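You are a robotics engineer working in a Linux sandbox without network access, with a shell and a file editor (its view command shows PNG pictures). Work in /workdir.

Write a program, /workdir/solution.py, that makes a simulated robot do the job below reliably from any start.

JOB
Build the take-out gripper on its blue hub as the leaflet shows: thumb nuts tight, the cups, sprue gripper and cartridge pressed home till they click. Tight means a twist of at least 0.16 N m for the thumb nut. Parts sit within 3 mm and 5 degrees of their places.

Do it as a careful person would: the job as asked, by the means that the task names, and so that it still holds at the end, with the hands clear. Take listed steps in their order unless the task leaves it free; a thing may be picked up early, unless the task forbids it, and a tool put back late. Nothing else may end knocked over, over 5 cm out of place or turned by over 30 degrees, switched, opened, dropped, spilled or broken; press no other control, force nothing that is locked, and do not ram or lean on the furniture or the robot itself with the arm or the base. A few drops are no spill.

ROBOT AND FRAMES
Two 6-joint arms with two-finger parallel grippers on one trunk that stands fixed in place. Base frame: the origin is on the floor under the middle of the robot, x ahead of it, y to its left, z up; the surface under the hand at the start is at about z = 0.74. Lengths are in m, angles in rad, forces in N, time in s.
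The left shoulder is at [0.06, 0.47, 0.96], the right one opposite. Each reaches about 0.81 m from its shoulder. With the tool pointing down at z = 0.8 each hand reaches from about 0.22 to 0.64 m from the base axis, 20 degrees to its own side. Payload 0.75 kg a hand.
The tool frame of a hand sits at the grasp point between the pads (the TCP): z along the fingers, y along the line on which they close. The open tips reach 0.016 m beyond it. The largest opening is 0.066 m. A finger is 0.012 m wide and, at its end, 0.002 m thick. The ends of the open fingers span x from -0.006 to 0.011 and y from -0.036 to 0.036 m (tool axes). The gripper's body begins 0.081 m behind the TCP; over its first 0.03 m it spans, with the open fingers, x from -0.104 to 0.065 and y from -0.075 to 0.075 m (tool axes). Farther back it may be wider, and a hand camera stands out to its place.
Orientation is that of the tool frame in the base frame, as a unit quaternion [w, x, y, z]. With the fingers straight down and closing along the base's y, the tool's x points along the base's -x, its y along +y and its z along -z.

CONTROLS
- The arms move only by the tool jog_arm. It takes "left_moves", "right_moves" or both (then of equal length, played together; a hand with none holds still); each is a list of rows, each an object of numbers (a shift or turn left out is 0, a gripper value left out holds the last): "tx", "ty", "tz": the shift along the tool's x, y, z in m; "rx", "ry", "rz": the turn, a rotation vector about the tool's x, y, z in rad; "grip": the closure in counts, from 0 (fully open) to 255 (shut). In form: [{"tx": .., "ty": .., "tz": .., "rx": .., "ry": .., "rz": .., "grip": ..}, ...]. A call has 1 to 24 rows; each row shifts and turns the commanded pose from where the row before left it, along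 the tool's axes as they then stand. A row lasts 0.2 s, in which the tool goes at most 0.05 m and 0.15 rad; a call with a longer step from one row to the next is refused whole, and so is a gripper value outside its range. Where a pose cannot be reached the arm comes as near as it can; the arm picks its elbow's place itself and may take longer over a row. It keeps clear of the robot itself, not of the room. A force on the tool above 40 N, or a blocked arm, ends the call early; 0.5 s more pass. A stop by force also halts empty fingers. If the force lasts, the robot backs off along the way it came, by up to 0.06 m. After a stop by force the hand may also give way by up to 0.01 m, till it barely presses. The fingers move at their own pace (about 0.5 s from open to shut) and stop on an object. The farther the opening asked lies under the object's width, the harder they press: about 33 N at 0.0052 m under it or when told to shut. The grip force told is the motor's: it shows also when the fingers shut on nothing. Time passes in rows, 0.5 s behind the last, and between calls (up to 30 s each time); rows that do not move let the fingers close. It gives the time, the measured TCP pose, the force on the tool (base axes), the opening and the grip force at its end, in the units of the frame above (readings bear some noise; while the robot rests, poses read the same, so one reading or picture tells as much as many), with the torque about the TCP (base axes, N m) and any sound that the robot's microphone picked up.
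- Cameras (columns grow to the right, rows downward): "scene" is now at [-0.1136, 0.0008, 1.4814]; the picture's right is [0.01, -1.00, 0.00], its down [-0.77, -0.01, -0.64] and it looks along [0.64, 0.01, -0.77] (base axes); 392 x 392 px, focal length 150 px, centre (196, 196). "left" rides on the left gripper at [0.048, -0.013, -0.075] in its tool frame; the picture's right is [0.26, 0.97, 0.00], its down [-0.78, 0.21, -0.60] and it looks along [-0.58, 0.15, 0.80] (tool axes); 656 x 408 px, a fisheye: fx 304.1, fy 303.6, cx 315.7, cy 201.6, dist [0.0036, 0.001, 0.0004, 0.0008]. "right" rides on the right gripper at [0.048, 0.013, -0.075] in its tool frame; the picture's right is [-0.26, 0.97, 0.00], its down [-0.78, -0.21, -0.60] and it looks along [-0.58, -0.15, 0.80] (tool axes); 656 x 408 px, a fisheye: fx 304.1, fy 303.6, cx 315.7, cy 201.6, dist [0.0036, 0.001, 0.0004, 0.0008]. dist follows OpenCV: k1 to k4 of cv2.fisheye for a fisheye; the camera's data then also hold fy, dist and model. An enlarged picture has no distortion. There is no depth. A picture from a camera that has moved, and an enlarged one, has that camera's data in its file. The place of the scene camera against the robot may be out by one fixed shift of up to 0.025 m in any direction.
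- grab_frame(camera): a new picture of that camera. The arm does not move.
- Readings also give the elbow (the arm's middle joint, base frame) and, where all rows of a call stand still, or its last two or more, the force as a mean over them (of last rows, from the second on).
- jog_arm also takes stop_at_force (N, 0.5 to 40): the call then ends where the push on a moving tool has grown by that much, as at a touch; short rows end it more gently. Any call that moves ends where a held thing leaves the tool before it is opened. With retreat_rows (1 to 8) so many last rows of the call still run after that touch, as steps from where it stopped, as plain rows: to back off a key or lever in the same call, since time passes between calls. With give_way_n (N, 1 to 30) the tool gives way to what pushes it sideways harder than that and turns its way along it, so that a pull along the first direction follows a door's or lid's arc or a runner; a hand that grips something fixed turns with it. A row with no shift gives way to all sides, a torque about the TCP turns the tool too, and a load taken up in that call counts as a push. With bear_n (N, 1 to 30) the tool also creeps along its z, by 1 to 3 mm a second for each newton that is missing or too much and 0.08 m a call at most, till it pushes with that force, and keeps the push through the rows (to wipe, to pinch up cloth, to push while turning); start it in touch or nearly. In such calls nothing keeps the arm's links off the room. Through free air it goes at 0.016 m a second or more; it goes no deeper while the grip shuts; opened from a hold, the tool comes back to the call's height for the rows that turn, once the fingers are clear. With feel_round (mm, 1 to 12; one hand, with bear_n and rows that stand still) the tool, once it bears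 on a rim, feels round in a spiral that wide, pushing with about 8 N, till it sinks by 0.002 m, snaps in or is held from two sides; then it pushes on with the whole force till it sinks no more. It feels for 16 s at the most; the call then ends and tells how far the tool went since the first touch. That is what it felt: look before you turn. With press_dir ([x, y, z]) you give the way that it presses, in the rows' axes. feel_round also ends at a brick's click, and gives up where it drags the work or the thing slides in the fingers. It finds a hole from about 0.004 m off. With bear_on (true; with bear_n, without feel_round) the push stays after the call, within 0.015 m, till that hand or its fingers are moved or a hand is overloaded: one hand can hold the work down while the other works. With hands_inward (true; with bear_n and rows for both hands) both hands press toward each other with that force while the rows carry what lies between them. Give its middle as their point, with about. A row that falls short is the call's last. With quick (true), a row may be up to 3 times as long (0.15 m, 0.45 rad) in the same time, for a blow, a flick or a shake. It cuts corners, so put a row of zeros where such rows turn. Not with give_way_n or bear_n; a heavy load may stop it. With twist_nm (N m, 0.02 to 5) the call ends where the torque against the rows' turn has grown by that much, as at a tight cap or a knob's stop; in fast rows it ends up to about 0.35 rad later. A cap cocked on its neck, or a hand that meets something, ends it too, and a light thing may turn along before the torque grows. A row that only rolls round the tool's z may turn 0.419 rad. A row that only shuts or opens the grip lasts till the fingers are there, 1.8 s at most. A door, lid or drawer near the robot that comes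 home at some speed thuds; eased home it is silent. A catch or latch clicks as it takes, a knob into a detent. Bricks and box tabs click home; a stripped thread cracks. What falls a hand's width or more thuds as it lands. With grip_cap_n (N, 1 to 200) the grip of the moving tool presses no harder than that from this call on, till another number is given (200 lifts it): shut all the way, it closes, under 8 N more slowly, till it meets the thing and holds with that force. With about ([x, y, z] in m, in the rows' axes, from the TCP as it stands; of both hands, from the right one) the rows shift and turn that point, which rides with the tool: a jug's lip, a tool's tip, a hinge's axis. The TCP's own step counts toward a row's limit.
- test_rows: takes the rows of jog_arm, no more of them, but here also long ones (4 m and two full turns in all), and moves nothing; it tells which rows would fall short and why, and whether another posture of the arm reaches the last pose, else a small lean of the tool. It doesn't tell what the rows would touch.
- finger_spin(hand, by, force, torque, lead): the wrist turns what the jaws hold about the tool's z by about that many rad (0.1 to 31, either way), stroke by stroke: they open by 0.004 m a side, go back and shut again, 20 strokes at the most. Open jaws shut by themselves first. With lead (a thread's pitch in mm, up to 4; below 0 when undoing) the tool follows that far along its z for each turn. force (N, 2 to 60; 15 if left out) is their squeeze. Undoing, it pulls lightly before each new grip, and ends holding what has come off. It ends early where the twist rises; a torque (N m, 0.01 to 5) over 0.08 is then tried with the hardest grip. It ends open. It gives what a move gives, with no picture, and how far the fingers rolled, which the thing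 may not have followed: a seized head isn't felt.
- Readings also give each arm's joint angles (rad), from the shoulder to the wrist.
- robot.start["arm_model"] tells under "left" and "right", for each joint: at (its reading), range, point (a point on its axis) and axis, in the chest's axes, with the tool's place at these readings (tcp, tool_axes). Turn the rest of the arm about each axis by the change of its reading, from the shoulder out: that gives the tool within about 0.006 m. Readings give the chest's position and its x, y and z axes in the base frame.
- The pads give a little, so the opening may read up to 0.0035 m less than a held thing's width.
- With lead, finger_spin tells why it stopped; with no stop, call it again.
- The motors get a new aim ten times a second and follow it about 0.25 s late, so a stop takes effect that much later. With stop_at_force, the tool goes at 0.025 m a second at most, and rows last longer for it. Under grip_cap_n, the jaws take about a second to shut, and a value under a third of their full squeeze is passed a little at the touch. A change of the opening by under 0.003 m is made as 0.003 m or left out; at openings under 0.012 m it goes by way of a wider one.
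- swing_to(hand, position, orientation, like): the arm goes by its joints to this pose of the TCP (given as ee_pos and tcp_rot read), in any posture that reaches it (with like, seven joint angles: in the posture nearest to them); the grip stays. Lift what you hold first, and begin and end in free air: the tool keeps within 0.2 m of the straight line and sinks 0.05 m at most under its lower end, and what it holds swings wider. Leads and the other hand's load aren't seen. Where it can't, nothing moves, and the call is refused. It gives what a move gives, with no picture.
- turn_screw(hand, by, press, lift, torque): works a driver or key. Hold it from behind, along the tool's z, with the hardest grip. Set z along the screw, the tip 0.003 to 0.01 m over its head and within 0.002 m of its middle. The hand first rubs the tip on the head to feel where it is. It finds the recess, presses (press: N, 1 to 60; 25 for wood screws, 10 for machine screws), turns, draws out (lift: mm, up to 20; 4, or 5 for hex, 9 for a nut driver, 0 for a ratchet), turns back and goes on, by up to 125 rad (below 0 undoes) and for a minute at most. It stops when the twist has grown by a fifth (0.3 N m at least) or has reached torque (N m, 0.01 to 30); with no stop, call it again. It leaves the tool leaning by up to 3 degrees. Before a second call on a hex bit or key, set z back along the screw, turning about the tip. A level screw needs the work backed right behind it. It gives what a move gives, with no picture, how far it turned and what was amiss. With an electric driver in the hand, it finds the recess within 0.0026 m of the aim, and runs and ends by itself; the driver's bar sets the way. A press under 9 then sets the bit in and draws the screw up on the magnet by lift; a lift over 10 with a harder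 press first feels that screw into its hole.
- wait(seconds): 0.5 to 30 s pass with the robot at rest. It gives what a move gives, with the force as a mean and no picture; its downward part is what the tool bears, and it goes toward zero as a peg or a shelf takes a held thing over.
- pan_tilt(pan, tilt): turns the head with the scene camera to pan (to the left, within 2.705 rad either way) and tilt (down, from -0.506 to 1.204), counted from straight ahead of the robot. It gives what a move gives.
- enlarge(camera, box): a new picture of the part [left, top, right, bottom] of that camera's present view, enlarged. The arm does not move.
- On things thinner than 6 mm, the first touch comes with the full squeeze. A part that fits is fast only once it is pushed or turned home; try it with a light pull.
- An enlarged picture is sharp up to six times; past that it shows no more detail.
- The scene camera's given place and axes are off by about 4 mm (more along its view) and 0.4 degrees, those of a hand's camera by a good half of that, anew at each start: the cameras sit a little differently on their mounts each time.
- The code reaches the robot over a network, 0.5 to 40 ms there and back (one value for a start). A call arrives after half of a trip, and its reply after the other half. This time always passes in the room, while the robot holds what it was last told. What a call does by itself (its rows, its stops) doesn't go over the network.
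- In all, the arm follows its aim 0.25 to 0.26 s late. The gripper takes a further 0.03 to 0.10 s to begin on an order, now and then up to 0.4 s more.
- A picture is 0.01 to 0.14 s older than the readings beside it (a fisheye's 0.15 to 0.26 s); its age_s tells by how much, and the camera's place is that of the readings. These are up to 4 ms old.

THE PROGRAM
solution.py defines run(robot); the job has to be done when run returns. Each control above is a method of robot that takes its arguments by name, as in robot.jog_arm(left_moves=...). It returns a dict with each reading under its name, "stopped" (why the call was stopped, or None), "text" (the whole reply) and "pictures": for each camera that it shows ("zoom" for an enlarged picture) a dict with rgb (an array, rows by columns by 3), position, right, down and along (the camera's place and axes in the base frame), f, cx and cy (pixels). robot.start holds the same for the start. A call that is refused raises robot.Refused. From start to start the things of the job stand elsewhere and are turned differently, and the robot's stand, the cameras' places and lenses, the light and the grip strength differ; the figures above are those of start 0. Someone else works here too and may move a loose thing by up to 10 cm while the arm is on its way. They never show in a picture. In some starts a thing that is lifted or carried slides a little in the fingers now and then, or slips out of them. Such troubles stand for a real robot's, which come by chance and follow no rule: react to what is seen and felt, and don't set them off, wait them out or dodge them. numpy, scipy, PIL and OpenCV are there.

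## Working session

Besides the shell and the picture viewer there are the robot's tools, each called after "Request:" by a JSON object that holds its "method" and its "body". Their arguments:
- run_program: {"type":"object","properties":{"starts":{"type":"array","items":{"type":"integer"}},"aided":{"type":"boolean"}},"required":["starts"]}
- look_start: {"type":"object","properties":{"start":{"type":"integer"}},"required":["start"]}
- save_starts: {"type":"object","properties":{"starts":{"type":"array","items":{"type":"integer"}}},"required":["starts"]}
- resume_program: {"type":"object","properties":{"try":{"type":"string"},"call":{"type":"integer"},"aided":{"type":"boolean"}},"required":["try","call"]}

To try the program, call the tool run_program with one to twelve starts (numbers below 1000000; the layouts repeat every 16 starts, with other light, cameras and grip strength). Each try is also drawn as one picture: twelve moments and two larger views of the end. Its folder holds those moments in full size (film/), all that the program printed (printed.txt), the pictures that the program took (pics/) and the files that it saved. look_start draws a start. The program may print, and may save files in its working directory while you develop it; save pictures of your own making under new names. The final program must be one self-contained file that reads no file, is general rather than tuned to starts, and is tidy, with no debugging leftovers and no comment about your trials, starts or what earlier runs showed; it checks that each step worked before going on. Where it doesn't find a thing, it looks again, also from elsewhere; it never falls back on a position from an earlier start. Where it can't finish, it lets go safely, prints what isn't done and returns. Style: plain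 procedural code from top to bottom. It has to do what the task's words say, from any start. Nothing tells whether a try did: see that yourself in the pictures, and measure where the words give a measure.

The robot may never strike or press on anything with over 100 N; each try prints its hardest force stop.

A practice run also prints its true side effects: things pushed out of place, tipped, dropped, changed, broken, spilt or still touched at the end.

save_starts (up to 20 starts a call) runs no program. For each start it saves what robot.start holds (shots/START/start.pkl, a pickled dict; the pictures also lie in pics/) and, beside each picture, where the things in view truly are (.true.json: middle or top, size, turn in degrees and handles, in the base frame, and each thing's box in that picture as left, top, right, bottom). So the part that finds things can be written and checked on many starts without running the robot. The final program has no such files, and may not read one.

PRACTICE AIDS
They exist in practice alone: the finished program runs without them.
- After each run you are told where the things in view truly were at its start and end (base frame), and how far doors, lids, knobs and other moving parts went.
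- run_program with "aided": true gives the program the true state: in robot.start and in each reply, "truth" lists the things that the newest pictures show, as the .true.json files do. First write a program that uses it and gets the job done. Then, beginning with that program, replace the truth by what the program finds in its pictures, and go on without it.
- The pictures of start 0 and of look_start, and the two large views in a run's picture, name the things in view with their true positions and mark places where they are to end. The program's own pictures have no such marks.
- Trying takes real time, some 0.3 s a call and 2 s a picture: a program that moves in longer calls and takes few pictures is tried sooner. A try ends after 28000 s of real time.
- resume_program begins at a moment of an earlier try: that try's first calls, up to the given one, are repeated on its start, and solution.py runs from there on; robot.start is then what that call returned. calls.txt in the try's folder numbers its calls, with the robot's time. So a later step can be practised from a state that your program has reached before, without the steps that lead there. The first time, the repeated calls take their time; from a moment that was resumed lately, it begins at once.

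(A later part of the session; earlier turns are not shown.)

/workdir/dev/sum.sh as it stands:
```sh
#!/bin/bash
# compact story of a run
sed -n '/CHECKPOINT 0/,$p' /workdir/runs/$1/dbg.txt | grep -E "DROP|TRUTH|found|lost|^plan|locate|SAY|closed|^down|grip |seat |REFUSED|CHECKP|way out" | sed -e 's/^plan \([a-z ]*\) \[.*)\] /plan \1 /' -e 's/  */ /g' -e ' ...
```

```bash
cd /workdir && ls runs | tail -15; for s in 61 62; do echo "=== $s"; dev/sum.sh 033_start$s | head -130; done
```

```text
032_start69
032_start70
032_start71
033_start60
033_start61
033_start62
033_start63
033_start64
033_start65
033_start66
033_start67
033_start68
033_start69
033_start70
033_start71
=== 61
CHECKPOINT 0 85 104.5 real 145 cpu 22
 TRUTH [([18.0, 176.0, 31.0], -87.0, 0), ([73.0, 240.0, 31.0], -98.0, 0)]
plan cup rail left m7.8 y44 t0>0 h-17>-60 start [0.0 0.1] goal [-0.2 0.1 0. ]
 [98] locate cup rail 0.9 [ 1.2 0.1 -0.4 0. 0. 0.1]
 [102] locate cup rail 0.9 [-0.1 0.0 0.0 0. 0. 0.0]
closed 0.0133 33.7 [ 0.2 0.0 -0.3 ] [-4.0 2.9 0.5]
 [110] grip cup rail 0.9 [-0.4 0.0 0.0 0.2 0.3 0.1]
 [114] grip cup rail 0.9 [-0.0 0.1 0.1 0.0 0.0 0.0]
down [-0.2 0.1 -1.3 0.1 0.0 0.0] [0.7 0.4 6.2]
 TRUTH [([-197.0, 157.0, 31.0], -130.0, 0), ([73.0, 240.0, 31.0], -98.0, 0)]
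plan cup rail right m2.5 y0 t27>27 h50>90 start [-0.2 0.1] goal [0.0 0. 0.0]
 [138] locate cup rail 0.8 [-0.3 0.7 -1.4 0. 0. 0.1]
 [142] locate cup rail 0.8 [ 0.3 -0.3 0.3 0. 0. 0.0]
closed 0.0197 32.8 [-0.2 0.6 -0.2 ] [-0.9 -2.7 2.0]
 [150] grip cup rail 0.6 [-0.0 0.1 0.0 -0.2 -0.0 0.0]
DROP 151 cup rail right wild [-199.6 155.1 11.8 -0.4 0.2 -39.6]
SAY [155] the right hand was stopped: the held thing left the tool.
 lost cup rail 0.0 [36.7 -0.5 66. 0. 0. 0.0]
 found cup rail 0.9 [-199.1 155.4 0. 0. 0. -39.8]
 TRUTH [([-199.0, 156.0, 31.0], -130.0, 0), ([73.0, 240.0, 31.0], -98.0, 0)]
plan cup rail right m2.5 y0 t27>27 h50>90 start [-0.2 0.1] goal [0.0 0. 0.0]
 [178] locate cup rail 0.8 [-0.0 0.7 -1.3 0. 0. 0.2]
 [182] locate cup rail 0.8 [-0. -0.1 0.1 0. 0. -0.0]
closed 0.0197 32.2 [0.5 0.7 0.4] [1.2 2.7 0.8]
 [190] grip cup rail 0.6 [-0.3 0.0 0.1 -0.0 -0.1 0.0]
 [195] grip cup rail 0.7 [ 0.0 -0.1 -0. 0.1 0.0 -0.2 ]
 [198] grip cup rail 0.7 [ 0.0 0.0 -0.0 -0.0 0. 0.0]
 [216] seat cup rail 0.9 [ 0.7 -0.0 -0.7 0. 0. 0.1]
CHECKPOINT 1 216 None real 322 cpu 46
 TRUTH [([-102.0, 176.0, 7.0], -58.0, 0), ([-149.0, 56.0, 7.0], -105.0, 0)]
plan thumb nut right m5.0 y0 t18>18 h60>60 start [-0.1 0.0] goal [0.0 0. 0.0]
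 [233] locate thumb nut 0.8 [-0.1 -0.0 -0.1 0. 0. -0. ]
 [237] locate thumb nut 0.0 [0. 0. 0. 0. 0. 0.]
SAY [237] the thumb nut is not where it was.
 found thumb nut 1.0 [-111.1 101.1 0. 0. 0. -0. ]
 TRUTH [([-102.0, 176.0, 7.0], -58.0, 0), ([-111.0, 101.0, 7.0], -105.0, 0)]
plan thumb nut right m5.0 y0 t18>18 h60>60 start [-0.1 0.1 ] goal [0.0 0. 0.0]
 [254] locate thumb nut 0.8 [ 0.1 0.3 -0.3 0. 0. -0. ]
 [258] locate thumb nut 0.8 [-0.4 -0.3 0.2 0. 0. -0. ]
closed 0.0224 33.5 [ 1.8 -0.3 0.5] [1.8 3.6 0.1]
 [268] grip thumb nut 0.9 [-0.3 -0.2 0.2 0. -0. -0. ]
DROP 270 thumb nut right wild [-32.7 39.5 81.7 -22.2 -10.7 51.0]
SAY [274] the right hand was stopped: the held thing left the tool.
 TRUTH [([-102.0, 176.0, 7.0], -58.0, 0), ([-256.0, 625.0, 12.0], -67.0, 90)]
SAY [294] The take-out gripper is built.
=== 62
CHECKPOINT 0 85 103.0 real 148 cpu 21
 TRUTH [([-17.0, 185.0, 31.0], -90.0, 0), ([72.0, 152.0, 31.0], -95.0, 0)]
plan cup rail left m8.0 y44 t0>0 h-41>-60 start [-0.0 0.1] goal [-0.2 0.2 0. ]
 [98] locate cup rail 0.9 [ 0.0 -0.6 -1.5 0. 0. 0.1]
 [102] locate cup rail 0.9 [ 0.1 0.0 -0.0 0. 0. 0.0]
closed 0.0133 33.4 [-0.2 0.3 -0.1] [-5.8 5.7 0.3]
 [110] grip cup rail 0.9 [ 0.0 0.1 -0.2 0.2 0.2 -0.0]
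 [114] grip cup rail 0.9 [ 0. -0.0 -0.0 0.0 -0.0 0.0]
down [-0.5 1.3 -0.7 0.1 0.0 -0.2] [-0.8 0.4 6.3]
 TRUTH [([-230.0, 212.0, 31.0], -110.0, 0), ([72.0, 152.0, 31.0], -95.0, 0)]
plan cup rail right m2.7 y0 t27>27 h70>90 start [-0.2 0.2] goal [0.0 0. 0.0]
 [138] locate cup rail 0.8 [-1.7 2.1 0.9 0. 0. 0.1]
 [142] locate cup rail 0.8 [-0.3 -0.6 0.2 0. 0. -0.0]
closed 0.0197 33.0 [-0.3 -0.0 -0.6] [-0.1 -1.3 3.6]
 [154] grip cup rail 0.6 [-0.3 -0.0 0.0 0.0 -0.3 -0.0]
 [159] grip cup rail 0.7 [ 0.0 -0.1 -0.0 0.1 0. -0.0]
 [162] grip cup rail 0.7 [-0. 0.0 -0. -0.0 -0.0 -0.0]
 [180] seat cup rail 0.9 [ 0.2 -0.9 -1.2 0. 0. 0.2]
CHECKPOINT 1 180 None real 268 cpu 36
 TRUTH [([0.0, -234.0, 23.0], -73.0, 0), ([19.0, -295.0, 23.0], -73.0, 0), ([62.0, -215.0, 23.0], -73.0, 0), ([80.0, -277.0, 23.0], -73.0, 0)]
plan suction cup right m5.4 y0 t27>27 h60>50 start [ 0.0 -0.2] goal [0.0 0.0 0.1]
 [197] locate suction cup 0.9 [-0.8 -1.1 -0.6 0. 0. 0. ]
 [201] locate suction cup 0.9 [ 0.2 0.2 -0.1 0. 0. -0. ]
closed 0.0276 32.6 [0.2 0.6 0.1] [-1.7 -0.4 3.3]
 [209] grip suction cup 0.9 [-0.0 0.0 -0.3 -0. 0. 0. ]
DROP 210 suction cup right [ 42.4 17.3 141.0 0.0 0.6 52.5]
SAY [214] the right hand was stopped: the held thing left the tool.
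 lost suction cup 0.0 [ 40.3 41.6 122.5 0. 0. 50. ]
 found suction cup 0.8 [42.5 17.3 86. 0. 0. -0. ]
 TRUTH [([0.0, -234.0, 23.0], -73.0, 0), ([18.0, -295.0, 23.0], -73.0, 0), ([43.0, 17.0, 99.0], -80.0, 0), ([80.0, -277.0, 23.0], -73.0, 0)]
plan suction cup right m5.8 y0 t27>27 h60>50 start [0.0 0.0] goal [0.0 0.0 0.1]
 [237] locate suction cup 0.9 [ 0.1 -0.1 -0.1 0. 0. -0. ]
 [241] locate suction cup 0.9 [-0.0 0. 0.0 0. 0. -0. ]
closed 0.0189 32.5 [ 0.2 -0.8 0.3] [-1.1 -0.7 -0.1]
 [249] grip suction cup 0.7 [-0.4 0.1 0.3 -0. -0. 0. ]
 [253] grip suction cup 0.7 [-0.0 -0.0 -0. -0. -0. 0. ]
 [256] grip suction cup 0.7 [ 0.1 0. -0.1 -0. -0. -0. ]
 [282] seat suction cup 0.9 [-0.6 0.1 -0.2 0. 0. -0. ]
CHECKPOINT 2 282 None real 409 cpu 54
 TRUTH [([-83.0, -143.0, 40.0], -101.0, 0)]
plan sprue gripper right m6.4 y0 t12>12 h-14>-0 start [-0.0 -0.1] goal [0. 0. 0.0]
 [298] locate sprue gripper 0.9 [ 0.5 0.1 -0.2 0. 0. 2.6]
 [302] locate sprue gripper 0.9 [-0.3 0.2 -0.0 0. 0. 0.1]
closed 0.019 32.9 [ 0.6 -0.1 0.4] [ 1.2 1.2 -0.0]
 [314] grip sprue gripper 0.9 [-0.3 0.0 0.2 0.2 -0.2 0.0]
 [318] grip sprue gripper 0.8 [ 0.2 0.0 -0.4 0.2 -0.0 0.5]
 [321] grip sprue gripper 0.8 [ 0.0 0.0 0.0 0.0 -0.0 0.0]
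 [342] seat sprue gripper 0.8 [ 0.0 -0.1 -0.1 0. 0. 0.4]
CHECKPOINT 3 342 None real 456 cpu 57
 TRUTH [([-97.0, -211.0, 31.0], -101.0, 0)]
plan vacuum cartridge right m5.2 y0 t27>27 h90>40 start [-0.1 -0.2] goal [0.0 0. 0.0]
 [359] locate vacuum cartridge 0.9 [-0.8 0.1 -0.5 0. 0. -0. ]
 [363] locate vacuum cartridge 0.9 [ 0.1 0.1 0.2 0. 0. -0. ]
closed 0.0145 33.1 [-0.2 -0.3 -0.3] [-1.4 -0.8 0.8]
 [371] grip vacuum cartridge 0.9 [-0.2 -0.0 0.2 0.3 0.0 -0.1]
DROP 373 vacuum cartridge right wild [ 21.5 -68.4 162.9 -1.4 16.7 63.5]
SAY [377] the right hand was stopped: the held thing left the tool.
 lost vacuum cartridge 0.0 [91.1 3.3 66. 0. 0. 40. ]
 found vacuum cartridge 0.9 [-149.6 -10.5 10.3 16.5 93.4 -17.5]
 TRUTH [([-138.0, -15.0, 9.0], -113.0, 92)]
plan vacuum cartridge right m6.0 y0 t2>4 h-22>120 start [-0.1 -0.0] goal [-0.2 0.0 0.0]
 [400] locate vacuum cartridge 0.9 [ 0.5 0.5 -0.2 0.4 -1.3 -0.0]
 [404] locate vacuum cartridge 0.9 [-0.3 0.1 -0.2 -0.0 -0.1 0. ]
closed 0.0145 32.7 [0.6 0.2 1.0] [ 0.9 0.9 -0.5]
 [414] grip vacuum cartridge 0.8 [-1.0 0.0 -0.8 -0.0 -0.6 -0.7]
DROP 415 vacuum cartridge right [-206.1 -11.8 24.1 -42.4 86.7 39.8]
SAY [419] the right hand was stopped: the held thing left the tool.
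 TRUTH [([-200.0, -1.0, 9.0], -39.0, 92)]
plan vacuum cartridge right m6.3 y0 t-3>-2 h-22>120 start [-0.1 -0.0] goal [-0.2 0.0 0.0]
 [445] locate vacuum cartridge 0.0 [ 0. 0. 0. -0. 0. -0.]
SAY [445] the vacuum cartridge is not where it was.
 found vacuum cartridge 0.9 [-206.9 -11.7 12.5 -43.8 90.8 39.3]
 TRUTH [([-200.0, -1.0, 9.0], -39.0, 92)]
plan vacuum cartridge left m1.6 y0 t44>-54 h-128>-140 start [-0.2 -0.0] goal [-0.2 0.1 0.0]
 [463] locate vacuum cartridge 0.9 [-2.9 -0.4 -1.3 -0.8 5.5 -0.0]
 [467] locate vacuum cartridge 0.9 [ 0.2 -0.3 -0.0 -0.0 -0.1 -0. ]
closed 0.0145 32.2 [-0.5 -0.1 -0.4] [-3.1 2.9 1.7]
 [475] grip vacuum cartridge 0.8 [ 0.1 0.0 -0.4 -0. 0.2 -0.0]
 REFUSED swing_to it found no way there; nothing moved
SAY [476] it found no way there; nothing moved.
 REFUSED swing_to it found no way there; nothing moved
SAY [477] While setting it down: it found no way there; nothing moved.
 REFUSED swing_to it found no way there; nothing moved
SAY [478] While setting it down: it found no way there; nothing moved.
 REFUSED swing_to it found no way there; nothing moved
SAY [478] Stopped: it found no way there; nothing moved. Not done: vacuum cartridge.
 REFUSED swing_to it found no way there; nothing moved
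SAY [479] While setting it down: it found no way there; nothing moved.
 REFUSED swing_to it found no way there; nothing moved
SAY [480] While setting it down: it found no way there; nothing moved.
 REFUSED swing_to it found no way there; nothing moved
SAY [480] The hands are not clear: it found no way there; nothing moved.
```

```bash
cd /workdir && for s in 63; do echo "=== $s"; dev/sum.sh 033_start$s | grep -vE "grip |closed" | sed -n '/CHECKPOINT 3/,$p' | head -90; done; for s in 65 66; do echo "=== $s"; dev/sum.sh 033_start$s | grep -vE "grip |closed" | head -100; done
```

```text
=== 63
CHECKPOINT 3 686 None real 1085 cpu 181
 TRUTH [([-57.0, -205.0, 31.0], -54.0, 0)]
plan vacuum cartridge right m5.2 y0 t27>27 h-30>40 start [-0.0 -0.2 ] goal [0.0 0. 0.0]
 [704] locate vacuum cartridge 0.9 [-0.3 -0.6 -0.3 0. 0. -0. ]
 [708] locate vacuum cartridge 0.9 [-0.0 0.3 0.2 0. 0. 0. ]
DROP 718 vacuum cartridge right wild [ -50.7 -196.6 58.5 -18.5 1.4 -31.0]
SAY [722] the right hand was stopped: the held thing left the tool.
 lost vacuum cartridge 0.2 [103.0 -6.7 66. 0. 0. 40. ]
 found vacuum cartridge 0.8 [ 1.6 -186.5 8.6 -70.5 62.1 77.2]
 TRUTH [([-57.0, -205.0, 31.0], -54.0, 0)]
plan vacuum cartridge right m6.5 y0 t5>-2 h97>20 start [ 0. -0.1] goal [-0.2 0.0 0.0]
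 [747] locate vacuum cartridge 0.9 [-0.5 0.9 0.5 5.4 7.8 0.3]
 [751] locate vacuum cartridge 0.9 [-0.1 0.1 0.3 0.0 0.0 -0. ]
DROP 760 vacuum cartridge right wild [-142.6 -72.0 24.7 -39.7 84.3 39.5]
SAY [764] the right hand was stopped: the held thing left the tool.
 TRUTH [([-57.0, -205.0, 31.0], -54.0, 0)]
plan vacuum cartridge right m6.1 y0 t-3>-2 h92>20 start [ 0. -0.1] goal [-0.2 0.0 0.0]
 [789] locate vacuum cartridge 0.0 [ 0. 0. 0. -0. -0. -0.]
SAY [789] the vacuum cartridge is not where it was.
 found vacuum cartridge 0.9 [-129.4 -74.1 16.2 -42.4 98.4 37.3]
 TRUTH [([-57.0, -205.0, 31.0], -54.0, 0)]
plan vacuum cartridge right m5.1 y0 t4>16 h50>20 start [-0.1 -0.0] goal [-0.2 0.0 0.0]
 [803] locate vacuum cartridge 0.9 [ 6.5 -1.6 1.5 -4.8 -11.4 0.8]
 [807] locate vacuum cartridge 0.9 [-0.1 0.5 -0.2 -0.0 -0.1 0. ]
down [-0.7 -0.6 -0.4 0.1 0.1 -0.3] [-3.8 -5.1 6.6]
 TRUTH [([-57.0, -205.0, 31.0], -54.0, 0)]
plan vacuum cartridge right m6.2 y0 t1>4 h19>20 start [-0.2 0.0] goal [-0.2 0.0 0.0]
 [845] locate vacuum cartridge 0.9 [ 0.7 0.2 0.1 -0.5 -1.7 0.0]
 [849] locate vacuum cartridge 0.9 [-0.0 0.2 -0.1 -0.0 0.0 0. ]
down [-0.4 1.5 0.9 -0.1 -0.3 0.3] [-0.5 -1.2 6.4]
 TRUTH [([-57.0, -205.0, 31.0], -54.0, 0)]
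plan vacuum cartridge right m6.2 y0 t-4>-2 h20>20 start [-0.2 0.0] goal [-0.2 0.0 0.0]
 [887] locate vacuum cartridge 0.8 [ 0.9 0.1 0.1 -0.5 -1.6 0.0]
 [891] locate vacuum cartridge 0.9 [-0.3 0.2 -0.2 0.0 0.2 -0. ]
down [-0.3 -0.2 0.4 0.0 -0.2 -0.0] [-1. -1.4 8.2]
 TRUTH [([-57.0, -205.0, 31.0], -54.0, 0)]
plan vacuum cartridge right m6.2 y0 t-4>-2 h19>20 start [-0.2 0.0] goal [-0.2 0.0 0.0]
 [929] locate vacuum cartridge 0.8 [ 0.5 0.3 0.3 -0.5 -1.8 0.0]
 [933] locate vacuum cartridge 0.9 [-0.2 0.2 -0.4 0.1 0.3 -0. ]
down [-0.3 0.2 0.3 0.0 -0.0 0.1] [ 1. -1.2 7.4]
 TRUTH [([-57.0, -205.0, 31.0], -54.0, 0)]
plan vacuum cartridge right m6.2 y0 t1>4 h19>20 start [-0.2 0.0] goal [-0.2 0.0 0.0]
 [971] locate vacuum cartridge 0.9 [ 0.9 0.0 0.0 -0.6 -1.8 0.0]
 [975] locate vacuum cartridge 0.9 [-0.4 0.4 -0.2 0.0 -0.0 -0. ]
down [-0.3 0.1 -0.2 0.0 0.0 0.0] [-3.1 -6.2 7.5]
 TRUTH [([-57.0, -205.0, 31.0], -54.0, 0)]
plan vacuum cartridge right m6.2 y0 t-4>-2 h19>20 start [-0.2 0.0] goal [-0.2 0.0 0.0]
 [1013] locate vacuum cartridge 0.8 [ 0.8 0.3 0.2 -0.5 -1.9 0.0]
 [1017] locate vacuum cartridge 0.9 [-0.2 0.2 -0.2 0.0 0.2 -0. ]
down [-0.5 -0.2 -0.2 0. 0.0 -0.0] [-2.6 -4.2 6.3]
 TRUTH [([-57.0, -205.0, 31.0], -54.0, 0)]
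plan vacuum cartridge right m6.2 y0 t-4>-2 h19>20 start [-0.2 0.0] goal [-0.2 0.0 0.0]
 [1059] locate vacuum cartridge 0.9 [ 0.6 0.5 0.4 -0.5 -1.9 0.0]
 [1063] locate vacuum cartridge 0.9 [-0.1 -0.1 -0.6 0.0 0.3 -0. ]
down [-0.2 0.2 1.0 -0.0 -0.3 0.0] [-0.7 -1.4 6.9]
 TRUTH [([-57.0, -205.0, 31.0], -54.0, 0)]
plan vacuum cartridge right m6.2 y0 t-4>-2 h19>20 start [-0.2 0.0] goal [-0.2 0.0 0.0]
 [1101] locate vacuum cartridge 0.8 [ 1.0 0.0 0.2 -0.5 -1.7 0.0]
 [1105] locate vacuum cartridge 0.9 [-0.6 0.4 -0.1 0.0 0.1 -0. ]
down [-0.4 0.2 0.9 -0.0 -0.2 0.1] [-1.2 -3.7 5.7]
 TRUTH [([-57.0, -205.0, 31.0], -54.0, 0)]
plan vacuum cartridge right m6.2 y0 t-4>-2 h20>20 start [-0.2 0.0] goal [-0.2 0.0 0.0]
 [1143] locate vacuum cartridge 0.8 [ 0.5 0.2 0.0 -0.4 -1.2 0.0]
 [1147] locate vacuum cartridge 0.9 [-0.3 0.1 -0.1 -0.0 0.1 0. ]
down [-0.4 0.2 0.9 -0.1 -0.3 0.1] [ 0.3 -3. 7.5]
 TRUTH [([-57.0, -205.0, 31.0], -54.0, 0)]
plan vacuum cartridge right m6.2 y0 t1>4 h19>20 start [-0.2 0.0] goal [-0.2 0.0 0.0]
 [1185] locate vacuum cartridge 0.9 [ 0.9 0.3 0.0 -0.6 -2.0 0.0]
 [1189] locate vacuum cartridge 0.9 [-0.1 0.0 -0.0 -0.0 -0.0 0. ]
down [-0.5 0.4 -0.0 0.2 -0.0 0.0] [-0.6 -1.7 8. ]
 TRUTH [([-57.0, -205.0, 31.0], -54.0, 0)]
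plan vacuum cartridge right m6.3 y0 t1>4 h19>20 start [-0.2 0.0] goal [-0.2 0.0 0.0]
 [1227] locate vacuum cartridge 0.9 [ 1.1 0.1 -0.1 -0.7 -1.9 0.0]
 [1231] locate vacuum cartridge 0.9 [-0.5 0.3 -0.1 0.1 -0.0 -0.0]
down [-0.5 -1.1 -0.6 0.0 0.1 -0.4] [-3.3 -7.3 8.6]
 TRUTH [([-57.0, -205.0, 31.0], -54.0, 0)]
plan vacuum cartridge right m6.2 y0 t1>4 h19>20 start [-0.2 0.0] goal [-0.2 0.0 0.0]
 [1271] locate vacuum cartridge 0.9 [ 0.7 0.5 0.2 -0.5 -2.0 0.0]
 [1275] locate vacuum cartridge 0.9 [-0.2 0.0 -0.3 0.1 0.0 -0. ]
down [-0.3 -0.4 0.8 -0.0 -0.1 -0.1] [-0.6 -2. 7. ]
 TRUTH [([-57.0, -205.0, 31.0], -54.0, 0)]
plan vacuum cartridge right m6.2 y0 t-4>-2 h19>20 start [-0.2 0.0] goal [-0.2 0.0 0.0]
 [1313] locate vacuum cartridge 0.8 [ 1.0 0.4 0.1 -0.6 -1.8 0.0]
 [1317] locate vacuum cartridge 0.9 [-0.7 0.0 -0.0 0.1 0.1 -0. ]
down [-0.4 -0.5 1. -0.2 -0.2 -0.0] [-2.3 -2.3 7.9]
SAY [1336] GAVE UP the vacuum cartridge could not be fitted
SAY [1340] The take-out gripper is built.
=== 65
CHECKPOINT 0 85 101.5 real 144 cpu 21
 TRUTH [([-107.0, 180.0, 31.0], -93.0, 0), ([59.0, 235.0, 31.0], -60.0, 0)]
plan cup rail right m1.3 y0 t36>36 h87>90 start [-0.1 0.1] goal [0.0 0. 0.0]
 [98] locate cup rail 0.8 [-0.0 1.5 -0.1 0. 0. 0.3]
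 [102] locate cup rail 0.7 [-0.0 -0.7 0.2 0. 0. -0.0]
 [135] seat cup rail 0.9 [ 0.7 -0.7 -1.0 0. 0. 0.4]
CHECKPOINT 1 135 None real 218 cpu 29
 TRUTH [([-56.0, 248.0, 7.0], -91.0, 0), ([-29.0, 147.0, 7.0], -71.0, 0)]
plan thumb nut left m7.9 y0 t0>0 h-40>-60 start [-0.0 0.2] goal [-0.1 0.1 0. ]
 [152] locate thumb nut 0.8 [-0.0 0.2 0.1 0. 0. 0. ]
 [156] locate thumb nut 0.8 [-0.1 -0.1 -0.2 0. 0. -0. ]
DROP 166 thumb nut left wild [-59.5 254.2 24.7 8.1 19.9 -39.5]
SAY [170] the left hand was stopped: the held thing left the tool.
 lost thumb nut 0.0 [-56.5 248.2 -0.0 0. 0. -40. ]
 found thumb nut 0.9 [-92.7 293.2 0. 0. 0. -0. ]
 TRUTH [([-89.0, 295.0, 7.0], 160.0, 180), ([-29.0, 147.0, 7.0], -71.0, 0)]
plan thumb nut left m7.9 y0 t0>0 h-30>-60 start [-0.0 0.2] goal [-0.1 0.1 0. ]
 [192] locate thumb nut 0.7 [ 2.6 3.8 -5.6 0. 0. -0. ]
 [196] locate thumb nut 0.7 [ 0.4 -0.0 -0.5 0. 0. -0. ]
DROP 208 thumb nut left wild [-158.0 163.9 30.6 -12.0 24.9 -50.4 ]
SAY [212] the left hand was stopped: the held thing left the tool.
 TRUTH [([-183.0, 163.0, 7.0], 139.0, 180), ([-29.0, 147.0, 7.0], -71.0, 0)]
plan thumb nut right m2.6 y0 t36>36 h50>10 start [-0.0 0.1] goal [0.0 0. 0.0]
 [238] locate thumb nut 0.8 [-2.1 0.6 2.6 0. 0. -0. ]
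 [242] locate thumb nut 0.8 [ 0.5 0.0 -0.7 0. 0. 0. ]
SAY [288] The take-out gripper is built.
=== 66
CHECKPOINT 0 85 100.6 real 142 cpu 20
 TRUTH [([12.0, 174.0, 31.0], -92.0, 0), ([59.0, 184.0, 31.0], -96.0, 0)]
plan cup rail left m8.0 y44 t0>0 h-32>-50 start [0.0 0.1] goal [-0.2 0.2 0. ]
 [98] locate cup rail 0.9 [ 0.0 0.6 -2.0 0. 0. 0.3]
 [102] locate cup rail 0.9 [-0.0 -0.1 0.1 0. 0. -0.1 ]
DROP 111 cup rail left [-94.9 191.1 14.5 0.3 0.5 -9.5]
SAY [115] the left hand was stopped: the held thing left the tool.
 lost cup rail 0.0 [ 11.4 173.9 -1.9 0. 0. -1.6]
 found cup rail 0.9 [-96.1 190.6 0. 0. 0. -9.5]
 TRUTH [([-96.0, 192.0, 31.0], -99.0, 0), ([59.0, 184.0, 31.0], -96.0, 0)]
plan cup rail left m7.8 y44 t3>3 h-37>-50 start [0.0 0.1] goal [-0.2 0.2 0. ]
 [138] locate cup rail 0.9 [ 0.7 0.3 -2.0 0. 0. 0.4]
 [142] locate cup rail 0.9 [-0.0 0. 0.0 0. 0. -0.0]
DROP 151 cup rail left [ 56.5 186.1 9.8 0.6 1.2 -6.1]
SAY [155] the left hand was stopped: the held thing left the tool.
 TRUTH [([-96.0, 192.0, 31.0], -99.0, 0), ([56.0, 187.0, 31.0], -97.0, 0)]
plan cup rail left m7.8 y44 t3>3 h-36>-50 start [0.0 0.1] goal [-0.2 0.2 0. ]
 [177] locate cup rail 0.9 [-4. 2.9 -0.0 0. 0. -0.7]
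 [181] locate cup rail 0.9 [-0.4 -0.3 -0.1 0. 0. -0.0]
down [ 0.3 -0.4 -1.4 -0.1 -0.2 -0.0] [ 0.2 -0.9 3.2]
 TRUTH [([-96.0, 192.0, 31.0], -99.0, 0), ([-230.0, 215.0, 31.0], -110.0, 0)]
plan cup rail right m2.3 y0 t30>30 h70>90 start [-0.2 0.2] goal [0.0 0. 0.0]
 [218] locate cup rail 0.9 [-0.6 1.1 -2.3 0. 0. 0.2]
 [222] locate cup rail 0.8 [ 0.3 -0.5 0.1 0. 0. 0.0]
DROP 231 cup rail right [-92.7 103.4 81.9 -5.3 0.2 -13.4]
SAY [235] the right hand was stopped: the held thing left the tool.
 lost cup rail 0.0 [37.0 -3.5 66. 0. 0. 1.1]
 found cup rail 0.9 [-62.0 96.1 10.3 33.3 77.7 -37.1]
 TRUTH [([-106.0, 195.0, 31.0], -110.0, 0), ([-40.0, 74.0, 15.0], -136.0, 81)]
plan cup rail right m1.4 y0 t36>36 h70>90 start [-0.1 0.1] goal [0.0 0. 0.0]
 [258] locate cup rail 0.9 [ 0.3 1.1 -1.5 0. 0. 0.2]
 [262] locate cup rail 0.6 [-0.1 -0.6 0.0 0. 0. 0. ]
 [293] seat cup rail 0.9 [ 0.6 -0.1 -0.9 0. 0. 0.1 ]
CHECKPOINT 1 293 None real 584 cpu 109
 TRUTH [([48.0, 281.0, 7.0], -123.0, 0), ([-165.0, 90.0, 7.0], -60.0, 0)]
plan thumb nut right m5.1 y0 t18>18 h60>60 start [-0.1 0.0] goal [0.0 0. 0.0]
 [310] locate thumb nut 0.8 [-0.9 0.3 0.5 0. 0. 0. ]
 [314] locate thumb nut 0.8 [ 0.1 -0.0 -0.3 0. 0. -0. ]
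DROP 323 thumb nut right [-150.3 83.1 23.1 -0.2 -0.0 59.9]
SAY [327] the right hand was stopped: the held thing left the tool.
 lost thumb nut 0.0 [38.8 -3.9 86. 0. 0. 60. ]
 found thumb nut 0.9 [ 27.0 275.2 22.0 -6.4 91.0 6.7]
 TRUTH [([48.0, 281.0, 7.0], -123.0, 0), ([-150.0, 84.0, 31.0], -60.0, 1)]
plan thumb nut left m4.9 y0 t0>0 h10>-60 start [0.0 0.2] goal [-0.1 0.1 0. ]
 [350] locate thumb nut 0.9 [ 0.1 1.4 -1.1 0. 0. 0. ]
 [354] locate thumb nut 0.8 [-0.5 -0.2 0.5 0. 0. 0. ]
DROP 363 thumb nut left [-28.1 214.5 17.8 -0.1 -0.2 -15.7]
SAY [367] the left hand was stopped: the held thing left the tool.
 TRUTH [([48.0, 281.0, 7.0], -123.0, 0), ([-150.0, 84.0, 31.0], -60.0, 1)]
plan thumb nut left m5.7 y0 t0>0 h20>-60 start [0.0 0.2] goal [-0.1 0.1 0. ]
 [389] locate thumb nut 0.0 [0. 0. 0. 0. 0. 0.]
SAY [389] the thumb nut is not where it was.
 found thumb nut 0.9 [-106.1 73.3 15.1 0.0 -174.9 3.0]
 TRUTH [([48.0, 281.0, 7.0], -123.0, 0), ([-150.0, 84.0, 31.0], -60.0, 1)]
plan thumb nut left m7.4 y0 t-1>0 h8>-140 start [0.0 0.2] goal [-0.2 0.1 0.0]
 [407] locate thumb nut 0.0 [ 0. 0. 0. 0. -0. -0.]
SAY [407] the thumb nut is not where it was.
 found thumb nut 1.0 [-30.3 215.9 0. 0. 0. 0. ]
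 TRUTH [([48.0, 281.0, 7.0], -123.0, 0), ([-150.0, 84.0, 31.0], -60.0, 1)]
plan thumb nut left m8.0 y0 t0>0 h-40>-60 start [-0.0 0.2] goal [-0.1 0.1 0. ]
 [421] locate thumb nut 0.8 [ 0.6 -0.7 -0.2 0. 0. -0. ]
 [425] locate thumb nut 0.8 [ 0.1 -0.1 -0.5 0. 0. 0. ]
down [-1.0 0.2 -0.2 0.1 0.1 -0.0] [-0.8 1.3 7.6]
 TRUTH [([48.0, 281.0, 7.0], -123.0, 0), ([-150.0, 84.0, 31.0], -60.0, 1)]
plan thumb nut right m5.1 y0 t18>18 h60>60 start [-0.1 0.1] goal [0.0 0. 0.0]
 [461] locate thumb nut 0.8 [-0.3 0.3 -0.0 0. 0. 0. ]
 [465] locate thumb nut 0.8 [ 0.4 -0.4 -0.9 0. 0. -0. ]
DROP 474 thumb nut right [-101.4 71.1 44.9 -0.5 -0.0 59.3]
SAY [478] the right hand was stopped: the held thing left the tool.
 lost thumb nut 0.2 [25.8 3.2 86. 0. 0. 60. ]
 found thumb nut 0.9 [-114.3 72.3 25.0 0.0 -175.0 0.1]
 TRUTH [([-997.0, 2354.0, -733.0], -10.0, 0), ([-108.0, 73.0, 7.0], -148.0, 180)]
plan thumb nut right m-2.0 y0 t-31>54 h160>-0 start [-0.1 0.0] goal [-0.1 0.1 0.0]
 [501] locate thumb nut 0.8 [ 3.8 -1.8 9.0 27.2 1.9 158.2]
plan thumb nut right m-3.1 y0 t-40>48 h160>-0 start [-0.1 0.0] goal [-0.1 0.1 0.0]
 [506] locate thumb nut 0.8 [-0.8 1.0 1.9 -0.2 1.6 0. ]
plan thumb nut right m-3.0 y0 t-36>54 h160>-0 start [-0.1 0.0] goal [-0.1 0.1 0.0]
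 [511] locate thumb nut 0.8 [ 0.4 0.0 0.0 0.2 -1.8 0. ]
down [ 1.2 2.4 2.0 -0.3 -0.0 0.6] [-2.5 -4.7 7.4]
 lost cup rail 0.4 [-62.5 104.8 13.0 37.9 84.9 -41.5]
 lost thumb nut 0.1 [-110.2 71.9 15.9 0.8 163.5 6.3]
 found thumb nut 0.9 [-172.1 106.4 29.6 -5.3 88.4 5.4]
 TRUTH [([-997.0, 2354.0, -733.0], -10.0, 0), ([-153.0, 109.0, 12.0], 98.0, 90)]
plan thumb nut left m1.8 y0 t-35>54 h7>-0 start [-0.1 0.1] goal [-0.1 0.0 0. ]
 [568] locate thumb nut 0.8 [18.6 -0.9 10.6 -1.6 1.7 -0.0]
plan thumb nut left m-0.8 y0 t-31>60 h8>-0 start [-0.1 0.1] goal [-0.1 0.0 0. ]
 [573] locate thumb nut 0.8 [-2.5 -0.2 0.5 -0.6 -0.2 0.0]
 [577] locate thumb nut 0.9 [ 2.5 0.9 -1.1 0.4 -0.1 -0.0]
SAY [587] the left hand cannot reach its next pose.
SAY [587] While setting it down: there is no free spot for the thumb nut.
SAY [587] While setting it down: there is no free spot for the thumb nut.
 lost thumb nut 0.0 [-160.3 104.3 11.1 -6.4 90. 6.3]
 found thumb nut 0.9 [-157.3 111.6 32.8 0.3 103.6 -0.4]
 TRUTH [([-997.0, 2354.0, -733.0], -10.0, 0), ([-153.0, 110.0, 25.0], 98.0, 90)]
plan thumb nut left m6.7 y0 t-8>6 h-1>-140 start [-0.1 0.1] goal [-0.2 0.1 0.0]
 [610] locate thumb nut 0.7 [ 6.5 0.9 20.5 -5.8 44.4 3.7]
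plan thumb nut left m2.1 y0 t-3>54 h12>-0 start [-0.1 0.1] goal [-0.1 0.0 0.0]
 [615] locate thumb nut 0.8 [-1.5 -0.6 1.8 -2.3 8.9 0.3]
 [619] locate thumb nut 0.9 [-0.4 -0.6 8.1 -4.6 5.2 0.8]
down [-1.1 -3.4 0.2 0.8 -0.7 -0.4] [-2.5 7.4 10.5]
```

```bash
cd /workdir && cat dev/t48.py; python3 dev/t48.py 'runs/0[23][0-9]_start*' 2>&1 | grep -v "^runs/03[23]" | grep -v "03[23]_start" | head -60
```

```text
import pickle,sys,glob,re
import numpy as np
for d in sorted(glob.glob(sys.argv[1])):
    L=pickle.load(open(d+'/log.pkl','rb'))
    t=open(d+'/dbg.txt').read(); cps=[(int(a),int(b)) for a,b in re.findall(r'CHECKPOINT (\d+) (\d+)',t)]
    for h in('left','right'):
        last=None; grab=None
        for i,(n,k,r) in enumerate(L):
            if h+'_gripper_width' not in r: continue
            w=r[h+'_gripper_width']; mine=(k.get('hand')==h or h+'_moves' in k)
            g=[x['grip'] for x in k.get(h+'_moves',[]) if 'grip' in x]
            if g: grab=(i,w) if g[-1]>140 and r[h+'_finger_force']>5 and w>0.005 else None
            elif grab and (w<0.6*grab[1] or (mine and 'left the' in str(r['stopped']))):
                step=max([a for a,b in cps if b<=i]+[-1])
                nx=[x[2] for x in L[i+1:i+8] if h+'_gripper_width' in x[2]]
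                print(d[5:],h,'step',step,'call',i+1,'grab',grab[0]+1,'w %.1f -> %.1f'%(grab[1]*1000,w*1000),'z %.3f'%r[h+'_ee_pos'][2],'z0 %.3f'%L[grab[0]][2][h+'_ee_pos'][2],'dt %.1f'%(r['clock']-L[grab[0]][2]['clock']),'dist %.3f'%np.linalg.norm(np.array(r[h+'_ee_pos'])-L[grab[0]][2][h+'_ee_pos']),str(r['stopped'])[:50],r.get('heard'))
                if w<0.6*grab[1]: grab=None
020_start0 right step -1 call 541 grab 537 w 23.1 -> 8.8 z 0.855 z0 0.853 dt 7.6 dist 0.020 None None
020_start0 right step -1 call 548 grab 545 w 23.1 -> 0.0 z 0.857 z0 0.854 dt 5.3 dist 0.015 stopped in row 1 (right hand): the held thing left None
Traceback (most recent call last):
  File "/workdir/dev/t48.py", line 5, in <module>
    t=open(d+'/dbg.txt').read(); cps=[(int(a),int(b)) for a,b in re.findall(r'CHECKPOINT (\d+) (\d+)',t)]
      ~~~~^^^^^^^^^^^^^^
FileNotFoundError: [Errno 2] No such file or directory: 'runs/023_start16/dbg.txt'
```

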